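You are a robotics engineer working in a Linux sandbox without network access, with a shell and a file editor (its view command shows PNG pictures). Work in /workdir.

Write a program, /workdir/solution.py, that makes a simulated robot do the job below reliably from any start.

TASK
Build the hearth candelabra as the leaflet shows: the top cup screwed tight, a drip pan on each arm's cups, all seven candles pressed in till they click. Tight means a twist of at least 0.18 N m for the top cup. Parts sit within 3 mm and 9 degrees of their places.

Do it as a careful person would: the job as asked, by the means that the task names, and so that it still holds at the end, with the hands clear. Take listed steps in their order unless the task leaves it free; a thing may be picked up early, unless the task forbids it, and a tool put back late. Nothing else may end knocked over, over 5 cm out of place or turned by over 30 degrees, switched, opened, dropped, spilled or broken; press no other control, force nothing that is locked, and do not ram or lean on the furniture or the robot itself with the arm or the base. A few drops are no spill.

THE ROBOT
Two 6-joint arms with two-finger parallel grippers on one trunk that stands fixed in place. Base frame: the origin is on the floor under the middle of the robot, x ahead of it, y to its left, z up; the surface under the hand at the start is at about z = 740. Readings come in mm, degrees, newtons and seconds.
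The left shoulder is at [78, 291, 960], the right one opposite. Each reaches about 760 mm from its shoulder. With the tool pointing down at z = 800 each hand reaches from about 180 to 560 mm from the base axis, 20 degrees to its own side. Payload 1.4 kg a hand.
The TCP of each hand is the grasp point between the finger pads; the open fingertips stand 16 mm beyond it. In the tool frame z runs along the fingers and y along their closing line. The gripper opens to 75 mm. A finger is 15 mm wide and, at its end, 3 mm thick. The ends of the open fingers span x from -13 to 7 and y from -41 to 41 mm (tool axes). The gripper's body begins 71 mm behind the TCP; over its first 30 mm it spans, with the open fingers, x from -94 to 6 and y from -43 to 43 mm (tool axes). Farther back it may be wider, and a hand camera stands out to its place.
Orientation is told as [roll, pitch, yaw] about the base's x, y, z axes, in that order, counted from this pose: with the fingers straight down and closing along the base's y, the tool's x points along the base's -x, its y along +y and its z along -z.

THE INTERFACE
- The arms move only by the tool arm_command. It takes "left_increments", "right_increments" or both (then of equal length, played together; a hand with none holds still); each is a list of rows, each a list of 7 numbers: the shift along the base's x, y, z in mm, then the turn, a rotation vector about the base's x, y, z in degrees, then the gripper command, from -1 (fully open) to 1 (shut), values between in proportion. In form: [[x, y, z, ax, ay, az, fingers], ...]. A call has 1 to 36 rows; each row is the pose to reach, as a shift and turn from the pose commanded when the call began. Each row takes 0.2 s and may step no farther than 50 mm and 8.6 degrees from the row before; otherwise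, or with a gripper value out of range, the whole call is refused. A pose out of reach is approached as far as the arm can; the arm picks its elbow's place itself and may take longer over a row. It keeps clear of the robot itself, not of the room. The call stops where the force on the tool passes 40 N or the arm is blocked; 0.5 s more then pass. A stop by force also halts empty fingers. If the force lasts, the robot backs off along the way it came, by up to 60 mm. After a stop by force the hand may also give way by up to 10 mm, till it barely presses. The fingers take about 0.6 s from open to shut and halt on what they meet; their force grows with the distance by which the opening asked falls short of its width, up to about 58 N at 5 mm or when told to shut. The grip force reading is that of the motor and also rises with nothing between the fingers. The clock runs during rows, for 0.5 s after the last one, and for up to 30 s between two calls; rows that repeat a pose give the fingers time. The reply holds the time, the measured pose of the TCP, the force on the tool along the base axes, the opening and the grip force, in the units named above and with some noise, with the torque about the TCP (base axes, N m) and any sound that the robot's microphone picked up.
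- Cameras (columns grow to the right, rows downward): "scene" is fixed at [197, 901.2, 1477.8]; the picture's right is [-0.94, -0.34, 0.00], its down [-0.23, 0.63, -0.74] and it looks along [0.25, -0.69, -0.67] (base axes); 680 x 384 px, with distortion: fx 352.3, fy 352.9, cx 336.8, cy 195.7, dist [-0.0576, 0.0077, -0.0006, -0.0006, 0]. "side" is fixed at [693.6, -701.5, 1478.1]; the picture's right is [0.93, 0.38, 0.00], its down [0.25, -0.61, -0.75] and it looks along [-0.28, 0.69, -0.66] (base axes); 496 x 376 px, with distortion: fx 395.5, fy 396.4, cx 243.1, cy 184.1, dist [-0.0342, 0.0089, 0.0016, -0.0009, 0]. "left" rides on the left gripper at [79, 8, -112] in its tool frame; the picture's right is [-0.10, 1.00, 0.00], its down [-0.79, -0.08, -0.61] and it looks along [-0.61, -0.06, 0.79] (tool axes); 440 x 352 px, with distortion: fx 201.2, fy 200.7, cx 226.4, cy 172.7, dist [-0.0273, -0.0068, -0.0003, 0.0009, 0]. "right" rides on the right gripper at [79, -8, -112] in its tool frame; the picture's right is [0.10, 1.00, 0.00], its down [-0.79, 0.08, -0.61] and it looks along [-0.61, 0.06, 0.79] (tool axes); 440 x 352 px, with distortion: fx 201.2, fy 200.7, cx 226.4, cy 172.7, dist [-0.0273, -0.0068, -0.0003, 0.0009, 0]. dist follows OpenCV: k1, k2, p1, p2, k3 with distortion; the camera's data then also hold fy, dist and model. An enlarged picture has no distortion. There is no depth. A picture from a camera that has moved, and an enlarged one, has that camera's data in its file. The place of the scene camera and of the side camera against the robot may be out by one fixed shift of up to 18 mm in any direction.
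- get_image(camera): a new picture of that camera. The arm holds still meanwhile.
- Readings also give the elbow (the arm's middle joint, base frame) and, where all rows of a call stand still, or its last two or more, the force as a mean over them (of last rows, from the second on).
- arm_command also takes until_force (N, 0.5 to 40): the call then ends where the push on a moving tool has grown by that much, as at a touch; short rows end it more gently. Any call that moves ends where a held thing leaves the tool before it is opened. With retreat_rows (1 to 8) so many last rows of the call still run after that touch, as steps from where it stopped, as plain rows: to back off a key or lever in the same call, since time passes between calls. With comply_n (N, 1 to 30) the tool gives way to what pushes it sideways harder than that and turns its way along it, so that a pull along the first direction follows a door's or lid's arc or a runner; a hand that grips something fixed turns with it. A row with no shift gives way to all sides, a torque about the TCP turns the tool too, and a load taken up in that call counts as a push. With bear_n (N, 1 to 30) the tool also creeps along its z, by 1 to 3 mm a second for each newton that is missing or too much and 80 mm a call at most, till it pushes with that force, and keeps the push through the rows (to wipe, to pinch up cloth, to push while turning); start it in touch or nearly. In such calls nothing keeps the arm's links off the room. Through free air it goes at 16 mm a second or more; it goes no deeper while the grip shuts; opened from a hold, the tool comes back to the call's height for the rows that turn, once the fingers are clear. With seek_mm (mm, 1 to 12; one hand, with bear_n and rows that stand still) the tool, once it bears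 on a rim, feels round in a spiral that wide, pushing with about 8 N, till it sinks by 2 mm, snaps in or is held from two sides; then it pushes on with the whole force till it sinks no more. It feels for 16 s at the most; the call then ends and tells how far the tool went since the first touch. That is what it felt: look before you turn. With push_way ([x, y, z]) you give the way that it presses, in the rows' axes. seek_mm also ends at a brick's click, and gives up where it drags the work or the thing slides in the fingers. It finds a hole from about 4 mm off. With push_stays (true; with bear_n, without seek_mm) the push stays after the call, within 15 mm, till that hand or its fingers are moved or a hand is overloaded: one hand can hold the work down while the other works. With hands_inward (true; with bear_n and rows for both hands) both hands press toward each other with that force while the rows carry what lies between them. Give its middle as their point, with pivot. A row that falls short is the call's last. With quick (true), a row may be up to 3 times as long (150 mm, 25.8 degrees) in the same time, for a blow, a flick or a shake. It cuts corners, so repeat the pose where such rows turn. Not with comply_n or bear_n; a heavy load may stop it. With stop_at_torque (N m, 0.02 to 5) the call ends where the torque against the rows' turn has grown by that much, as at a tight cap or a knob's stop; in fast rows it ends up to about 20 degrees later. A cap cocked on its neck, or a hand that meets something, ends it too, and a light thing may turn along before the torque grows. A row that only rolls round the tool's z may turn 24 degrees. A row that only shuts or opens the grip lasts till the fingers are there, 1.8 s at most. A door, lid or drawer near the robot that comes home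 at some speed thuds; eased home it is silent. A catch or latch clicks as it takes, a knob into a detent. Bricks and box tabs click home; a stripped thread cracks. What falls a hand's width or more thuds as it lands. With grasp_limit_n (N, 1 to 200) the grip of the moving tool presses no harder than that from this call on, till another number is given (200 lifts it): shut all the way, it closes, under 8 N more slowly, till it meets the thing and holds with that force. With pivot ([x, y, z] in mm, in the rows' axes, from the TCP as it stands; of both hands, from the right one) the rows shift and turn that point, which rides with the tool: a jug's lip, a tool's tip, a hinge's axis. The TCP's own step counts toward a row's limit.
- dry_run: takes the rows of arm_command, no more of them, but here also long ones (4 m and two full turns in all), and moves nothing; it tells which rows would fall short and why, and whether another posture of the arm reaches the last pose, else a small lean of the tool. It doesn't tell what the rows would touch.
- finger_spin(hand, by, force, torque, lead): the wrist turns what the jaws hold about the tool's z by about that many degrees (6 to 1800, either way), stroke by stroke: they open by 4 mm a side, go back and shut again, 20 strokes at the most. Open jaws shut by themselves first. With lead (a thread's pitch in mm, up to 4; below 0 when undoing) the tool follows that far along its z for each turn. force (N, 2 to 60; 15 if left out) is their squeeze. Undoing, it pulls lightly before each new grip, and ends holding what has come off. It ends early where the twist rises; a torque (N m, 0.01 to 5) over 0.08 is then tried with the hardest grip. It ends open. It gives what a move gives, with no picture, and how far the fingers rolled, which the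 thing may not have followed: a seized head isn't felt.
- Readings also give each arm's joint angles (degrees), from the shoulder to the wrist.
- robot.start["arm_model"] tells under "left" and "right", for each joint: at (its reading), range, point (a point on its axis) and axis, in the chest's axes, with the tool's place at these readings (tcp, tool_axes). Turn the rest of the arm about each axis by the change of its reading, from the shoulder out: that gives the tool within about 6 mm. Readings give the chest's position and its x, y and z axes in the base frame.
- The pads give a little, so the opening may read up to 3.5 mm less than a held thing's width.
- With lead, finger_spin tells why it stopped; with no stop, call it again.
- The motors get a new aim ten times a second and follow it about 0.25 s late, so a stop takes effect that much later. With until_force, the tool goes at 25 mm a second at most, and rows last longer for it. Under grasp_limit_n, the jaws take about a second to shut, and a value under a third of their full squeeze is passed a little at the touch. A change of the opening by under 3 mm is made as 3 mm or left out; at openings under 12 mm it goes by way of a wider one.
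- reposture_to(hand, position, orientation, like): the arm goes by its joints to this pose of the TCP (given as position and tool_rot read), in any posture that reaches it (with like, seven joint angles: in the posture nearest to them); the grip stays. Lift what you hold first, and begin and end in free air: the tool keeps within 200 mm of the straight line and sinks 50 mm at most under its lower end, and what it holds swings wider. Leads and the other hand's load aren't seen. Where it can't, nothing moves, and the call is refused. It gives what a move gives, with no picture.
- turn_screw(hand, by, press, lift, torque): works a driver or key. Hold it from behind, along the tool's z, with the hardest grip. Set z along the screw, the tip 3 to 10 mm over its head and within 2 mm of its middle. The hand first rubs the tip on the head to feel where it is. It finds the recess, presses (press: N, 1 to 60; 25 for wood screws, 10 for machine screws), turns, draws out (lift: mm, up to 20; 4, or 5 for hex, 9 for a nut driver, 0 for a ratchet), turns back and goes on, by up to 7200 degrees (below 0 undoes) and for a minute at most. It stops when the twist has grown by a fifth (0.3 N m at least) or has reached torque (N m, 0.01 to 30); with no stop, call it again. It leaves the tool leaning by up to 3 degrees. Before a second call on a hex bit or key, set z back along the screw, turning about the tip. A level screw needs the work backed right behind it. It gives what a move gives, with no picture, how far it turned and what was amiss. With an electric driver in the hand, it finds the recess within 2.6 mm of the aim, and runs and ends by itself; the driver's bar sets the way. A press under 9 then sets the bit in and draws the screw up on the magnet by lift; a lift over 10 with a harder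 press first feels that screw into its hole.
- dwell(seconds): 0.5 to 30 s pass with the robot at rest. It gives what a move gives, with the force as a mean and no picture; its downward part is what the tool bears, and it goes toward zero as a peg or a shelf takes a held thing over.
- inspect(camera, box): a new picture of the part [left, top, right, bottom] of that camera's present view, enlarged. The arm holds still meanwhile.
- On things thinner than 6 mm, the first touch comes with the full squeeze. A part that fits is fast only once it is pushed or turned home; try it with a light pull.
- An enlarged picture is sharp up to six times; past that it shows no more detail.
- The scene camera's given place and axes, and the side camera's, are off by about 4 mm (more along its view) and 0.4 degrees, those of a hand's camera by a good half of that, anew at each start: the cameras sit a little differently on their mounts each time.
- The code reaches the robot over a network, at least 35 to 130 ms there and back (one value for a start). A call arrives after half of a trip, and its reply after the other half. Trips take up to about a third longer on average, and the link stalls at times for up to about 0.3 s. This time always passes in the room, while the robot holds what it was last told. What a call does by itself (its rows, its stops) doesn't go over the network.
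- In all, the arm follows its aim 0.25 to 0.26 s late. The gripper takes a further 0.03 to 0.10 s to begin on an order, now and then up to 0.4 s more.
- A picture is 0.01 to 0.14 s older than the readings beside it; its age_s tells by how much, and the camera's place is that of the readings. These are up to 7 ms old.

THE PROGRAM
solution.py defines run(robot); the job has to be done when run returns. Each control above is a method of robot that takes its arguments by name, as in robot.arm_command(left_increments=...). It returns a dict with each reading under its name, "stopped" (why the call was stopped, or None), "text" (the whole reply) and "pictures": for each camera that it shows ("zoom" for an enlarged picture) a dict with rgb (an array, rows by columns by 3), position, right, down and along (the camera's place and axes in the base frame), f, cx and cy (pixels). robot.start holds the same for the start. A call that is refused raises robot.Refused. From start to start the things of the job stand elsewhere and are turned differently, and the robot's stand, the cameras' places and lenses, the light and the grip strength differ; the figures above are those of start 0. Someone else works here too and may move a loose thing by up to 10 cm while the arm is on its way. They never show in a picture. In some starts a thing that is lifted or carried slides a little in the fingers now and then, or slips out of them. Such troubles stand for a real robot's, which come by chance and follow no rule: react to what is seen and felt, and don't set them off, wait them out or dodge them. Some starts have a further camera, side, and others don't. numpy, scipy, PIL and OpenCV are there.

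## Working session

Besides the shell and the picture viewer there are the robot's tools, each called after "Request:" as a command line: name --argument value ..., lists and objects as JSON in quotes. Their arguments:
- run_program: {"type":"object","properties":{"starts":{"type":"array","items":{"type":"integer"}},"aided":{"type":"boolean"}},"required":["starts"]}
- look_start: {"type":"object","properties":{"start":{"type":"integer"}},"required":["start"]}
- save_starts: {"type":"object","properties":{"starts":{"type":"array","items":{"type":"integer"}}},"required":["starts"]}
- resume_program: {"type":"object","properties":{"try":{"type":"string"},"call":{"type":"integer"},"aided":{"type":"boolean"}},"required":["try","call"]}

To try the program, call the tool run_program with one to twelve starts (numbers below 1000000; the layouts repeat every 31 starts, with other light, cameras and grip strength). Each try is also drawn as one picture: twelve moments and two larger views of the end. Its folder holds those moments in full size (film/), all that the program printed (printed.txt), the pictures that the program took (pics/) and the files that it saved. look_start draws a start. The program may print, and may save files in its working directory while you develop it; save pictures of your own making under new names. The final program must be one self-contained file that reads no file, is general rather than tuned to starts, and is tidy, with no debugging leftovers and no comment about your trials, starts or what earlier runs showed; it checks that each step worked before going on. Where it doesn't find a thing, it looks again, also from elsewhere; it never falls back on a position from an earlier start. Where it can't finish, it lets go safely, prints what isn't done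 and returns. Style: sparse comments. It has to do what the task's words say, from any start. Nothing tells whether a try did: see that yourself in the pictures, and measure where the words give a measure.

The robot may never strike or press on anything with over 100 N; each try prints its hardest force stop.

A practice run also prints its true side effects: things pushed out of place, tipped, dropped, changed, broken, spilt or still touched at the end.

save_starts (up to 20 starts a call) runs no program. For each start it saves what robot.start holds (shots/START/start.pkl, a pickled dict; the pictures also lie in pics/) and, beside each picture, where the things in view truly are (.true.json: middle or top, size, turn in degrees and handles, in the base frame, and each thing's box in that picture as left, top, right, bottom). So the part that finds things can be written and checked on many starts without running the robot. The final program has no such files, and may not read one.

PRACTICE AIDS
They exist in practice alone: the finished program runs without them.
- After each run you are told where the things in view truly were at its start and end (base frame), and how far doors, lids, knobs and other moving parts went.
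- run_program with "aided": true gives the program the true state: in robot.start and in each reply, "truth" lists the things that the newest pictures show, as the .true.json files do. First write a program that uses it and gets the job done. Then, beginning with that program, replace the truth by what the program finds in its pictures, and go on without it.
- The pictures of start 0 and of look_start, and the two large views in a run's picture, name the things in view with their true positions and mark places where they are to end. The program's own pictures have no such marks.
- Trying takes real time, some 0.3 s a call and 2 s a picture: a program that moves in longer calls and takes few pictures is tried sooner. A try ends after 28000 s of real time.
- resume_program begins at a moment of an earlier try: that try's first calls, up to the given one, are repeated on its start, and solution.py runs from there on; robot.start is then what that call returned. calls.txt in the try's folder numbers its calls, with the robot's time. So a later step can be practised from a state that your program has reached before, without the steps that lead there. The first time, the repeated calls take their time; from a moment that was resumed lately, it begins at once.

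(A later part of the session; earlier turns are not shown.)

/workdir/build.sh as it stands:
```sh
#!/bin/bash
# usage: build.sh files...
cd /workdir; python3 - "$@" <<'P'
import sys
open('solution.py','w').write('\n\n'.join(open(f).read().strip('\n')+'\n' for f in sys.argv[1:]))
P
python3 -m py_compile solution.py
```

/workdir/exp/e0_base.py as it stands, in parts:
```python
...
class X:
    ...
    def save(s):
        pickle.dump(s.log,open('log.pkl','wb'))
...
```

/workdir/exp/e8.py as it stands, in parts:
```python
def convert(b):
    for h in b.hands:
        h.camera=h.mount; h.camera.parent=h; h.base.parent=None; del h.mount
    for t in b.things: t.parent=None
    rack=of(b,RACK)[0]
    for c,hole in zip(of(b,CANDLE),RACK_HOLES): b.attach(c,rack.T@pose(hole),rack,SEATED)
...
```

View /workdir/tmp/ev0.png

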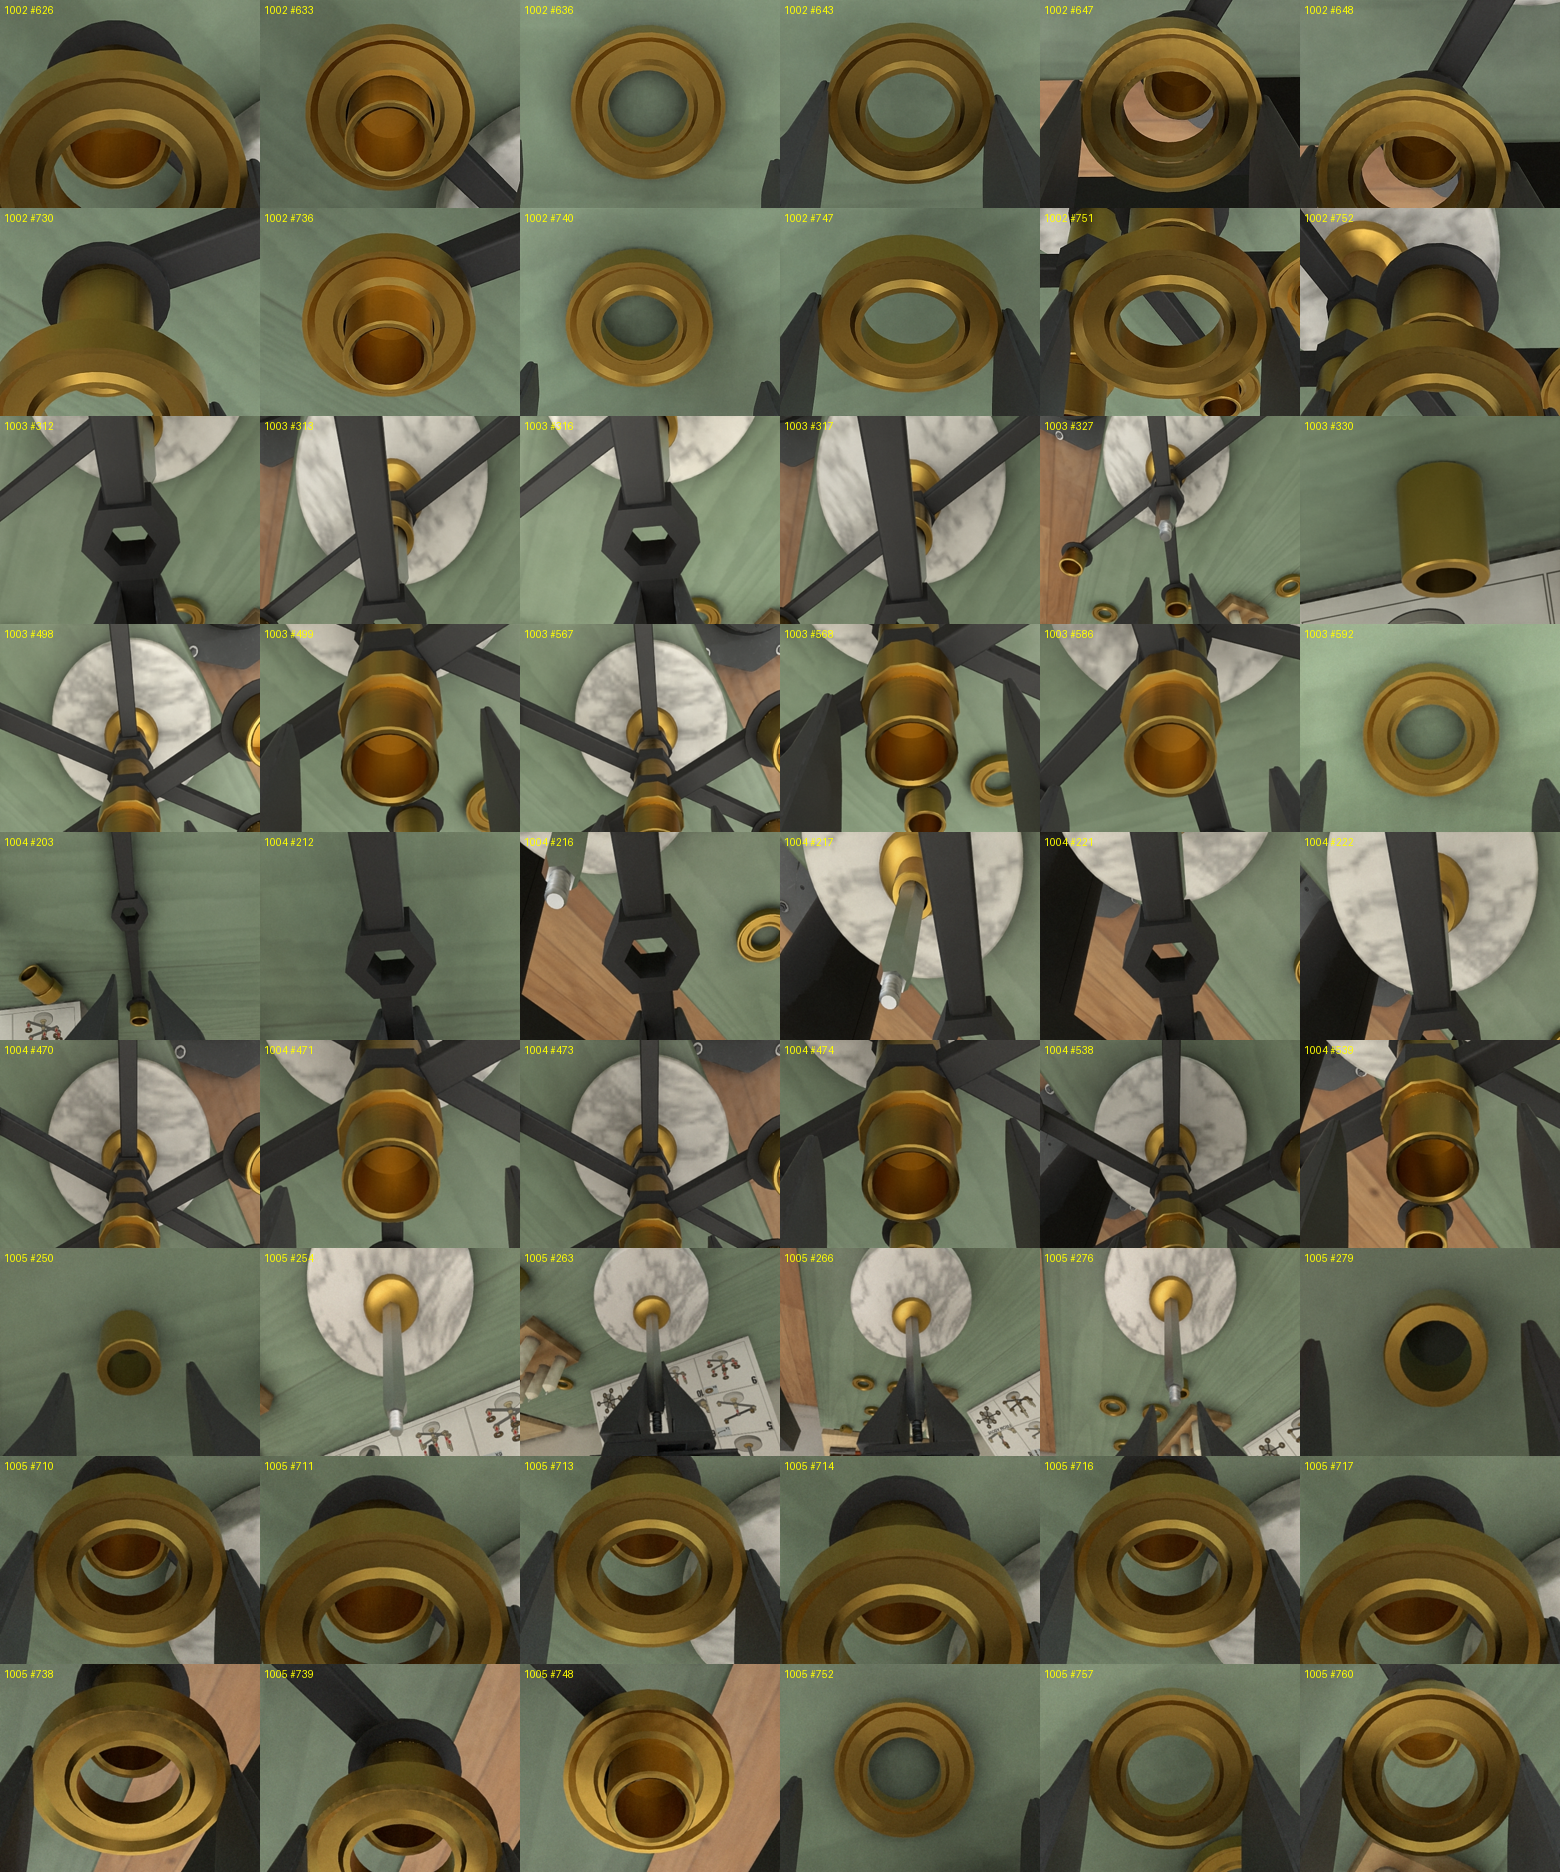

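View /workdir/tmp/ev1.png

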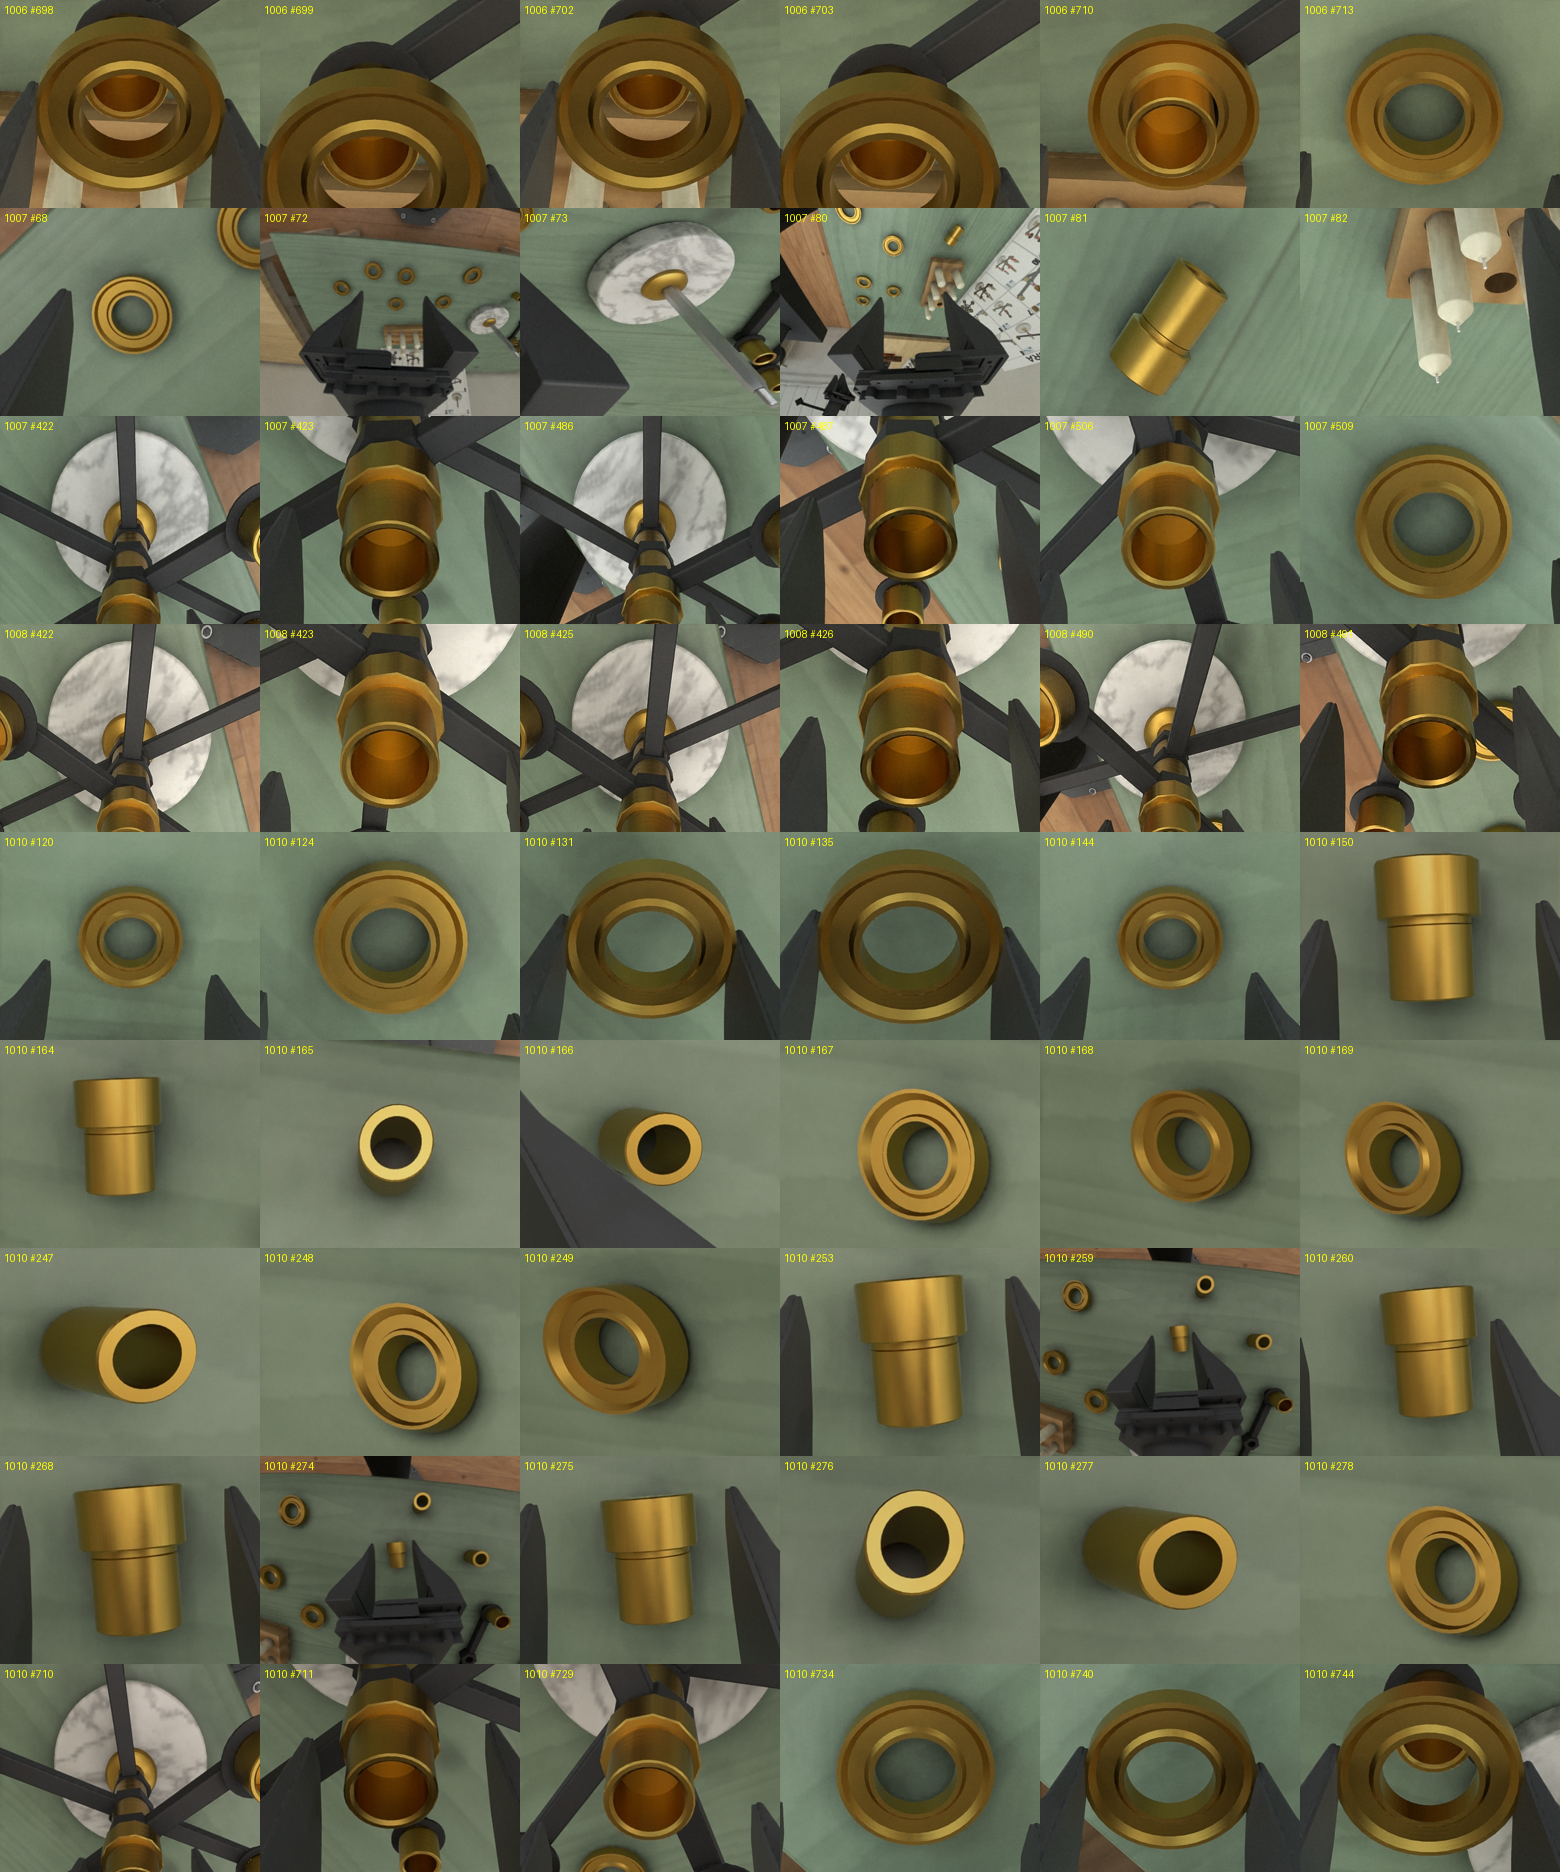

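```bash
cd /workdir && cat > tmp/events.py <<'E'
"""events.py RUN start... : pictures round each recovery of a final-build run -> tmp/ev0.png, ev1.png"""
import glob,os,sys
from PIL import Image,ImageDraw
rows=[]
for n in sys.argv[2:]:
    d=f'runs/{sys.argv[1]}_start{n}'; L=[l.split() for l in open(d+'/calls.txt') if l[0].isdigit()]
    P=[f for k,f in sorted((int(os.path.basename(f).split('_')[0]),f) for f in glob.glob(d+'/pics/*.png')) if k]
    C=[l for l in L if l[3] in('get_image','inspect')]; assert len(C)==len(P)
    last=None
    for i,l in enumerate(C):
        if l[3]=='get_image':
            if last is not None and float(l[1])-last>25: rows.append((n,[(C[j][0],P[j]) for j in range(i-3,i+2)]))
            last=float(l[1])
W,H=290,232
for part in range((len(rows)+8)//9):
    E=rows[part*9:part*9+9]; S=Image.new('RGB',(5*W,len(E)*H))
    for i,(n,sel) in enumerate(E):
        for j,(k,f) in enumerate(sel):
            im=Image.open(f).convert('RGB').resize((W,H)); ImageDraw.Draw(im).text((4,4),f'{n} call {k}',fill='yellow'); S.paste(im,(j*W,i*H))
    S.save(f'tmp/ev{part}.png')
print(len(rows))
E
python3 tmp/events.py 041 $(seq 1001 1012)
```

```text
18
```

View /workdir/tmp/ev0.png

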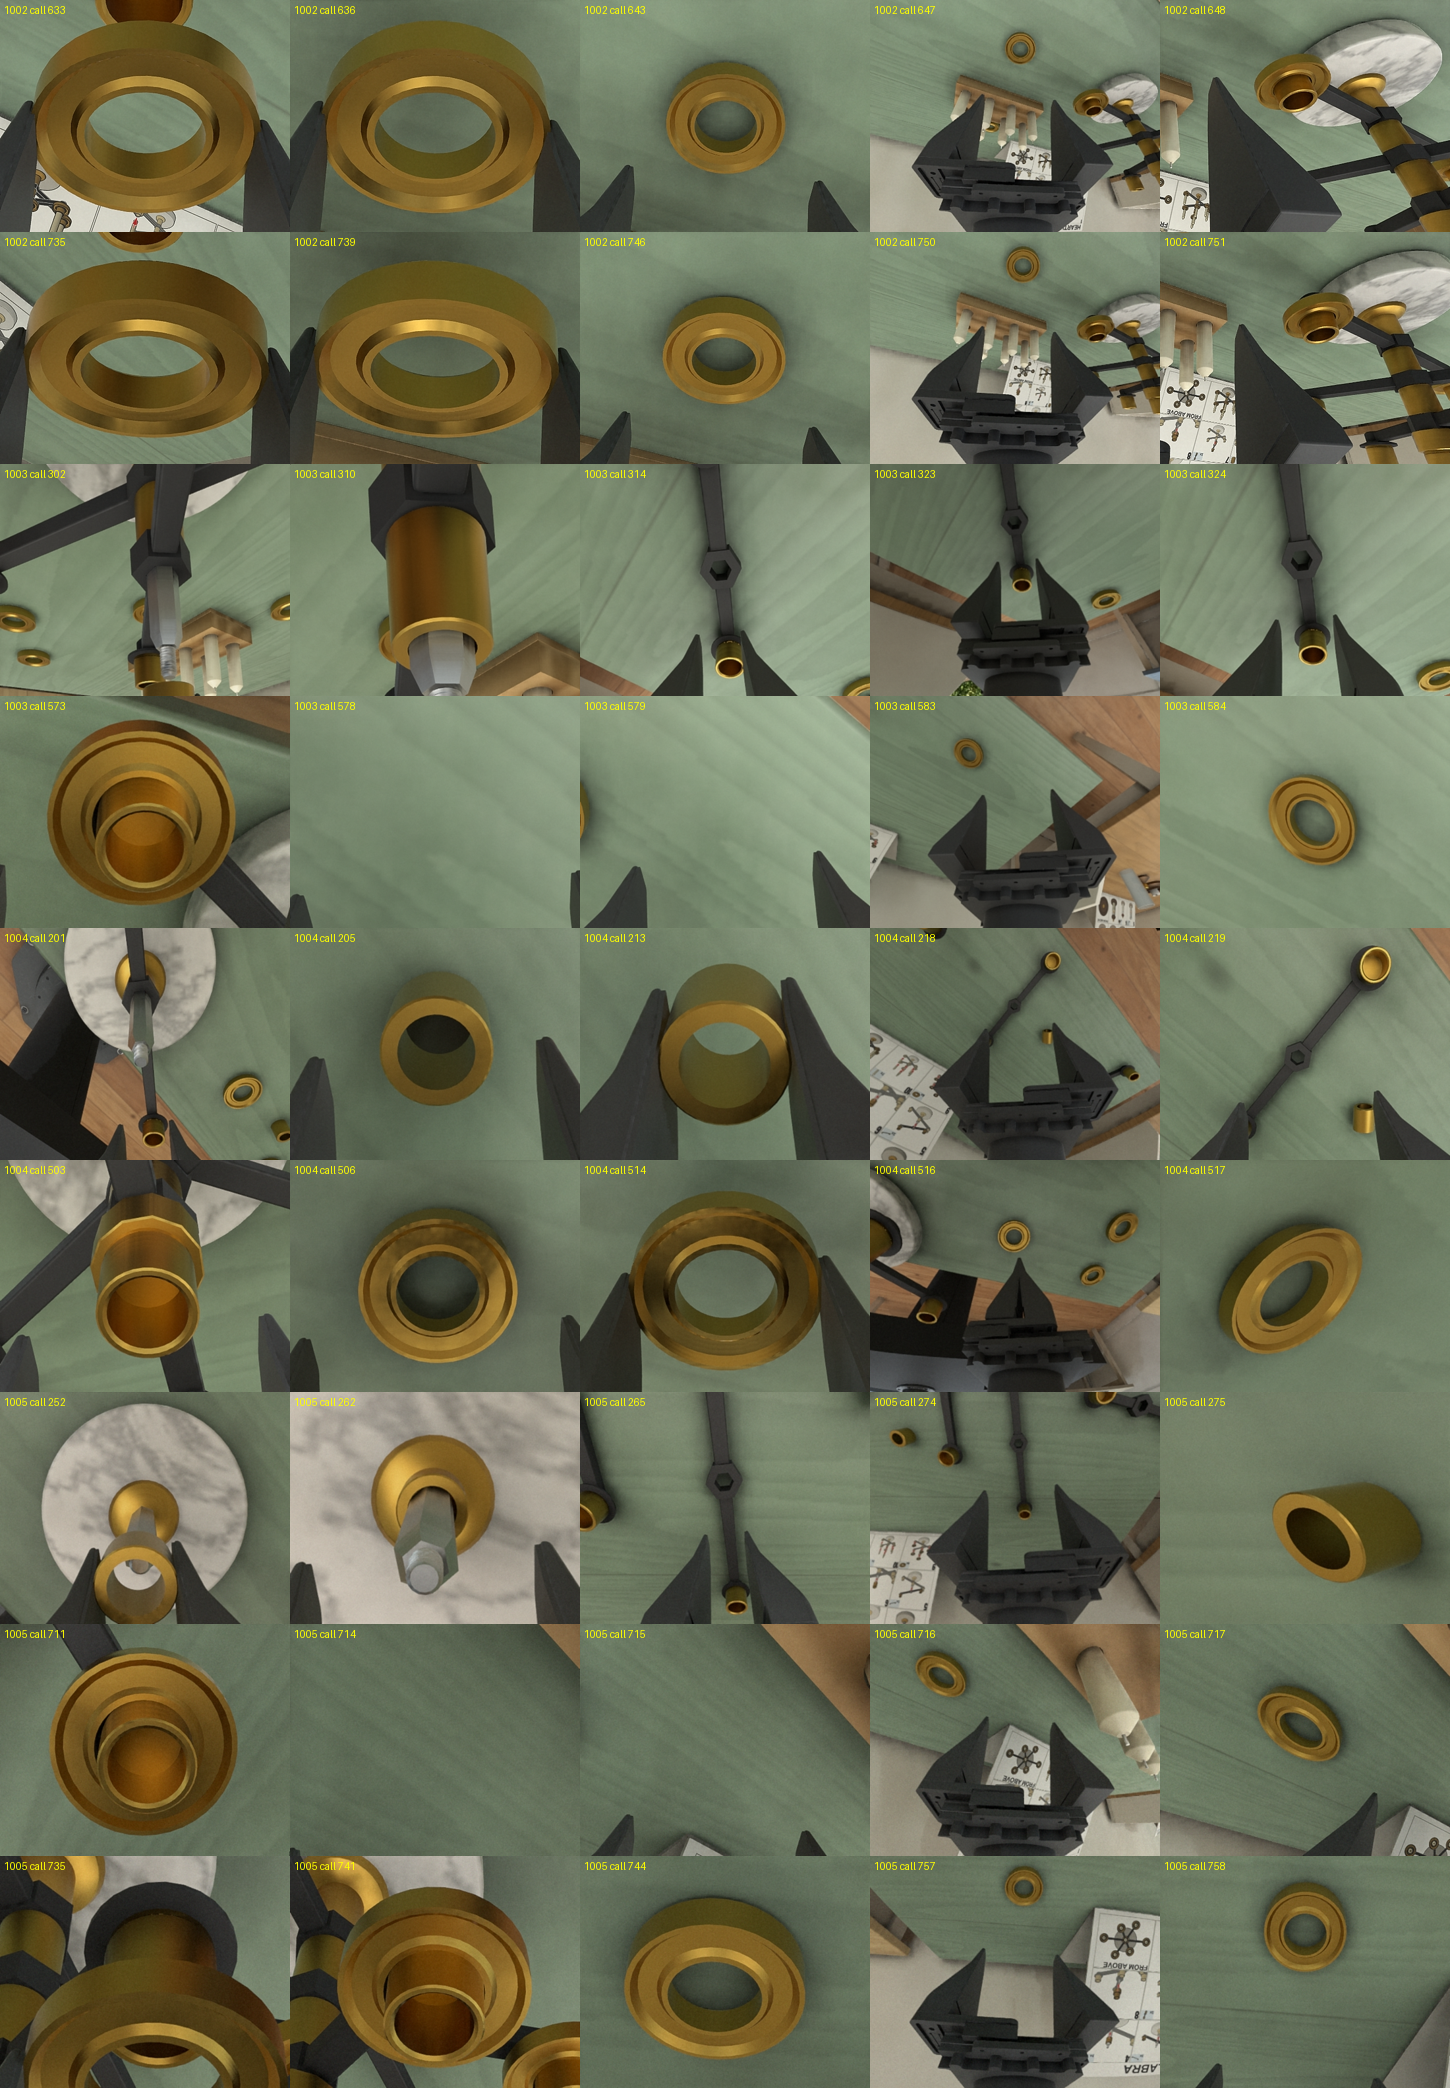

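View /workdir/tmp/ev1.png

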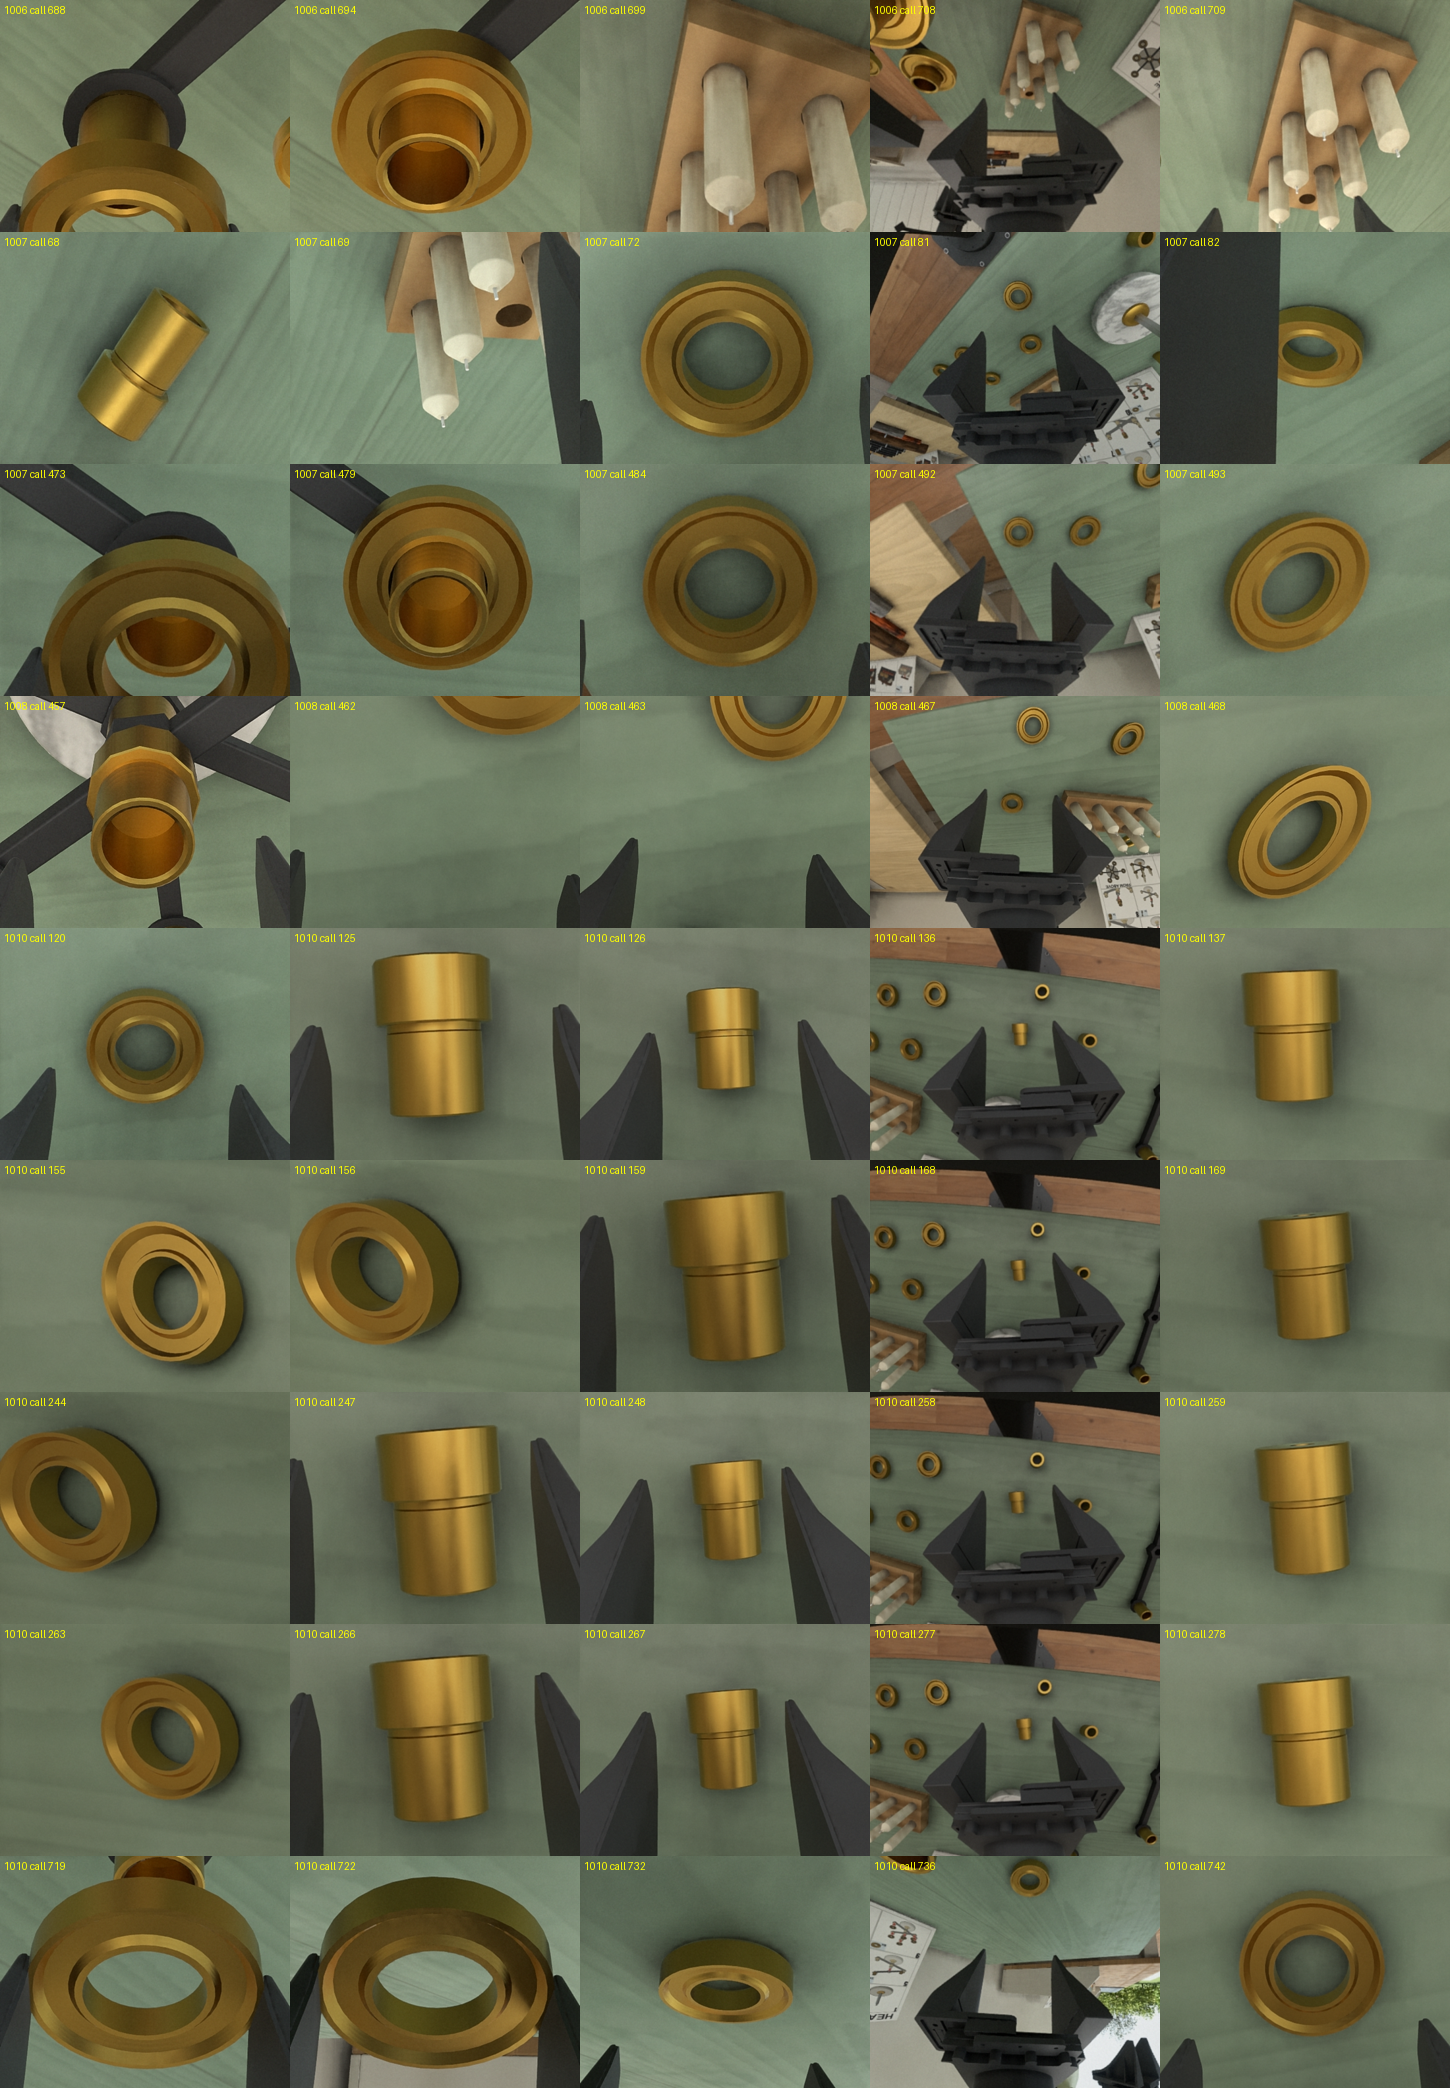

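```bash
cd /workdir
./build.sh src/*.py exp/dev_base.py
```

```text
(no output)
```

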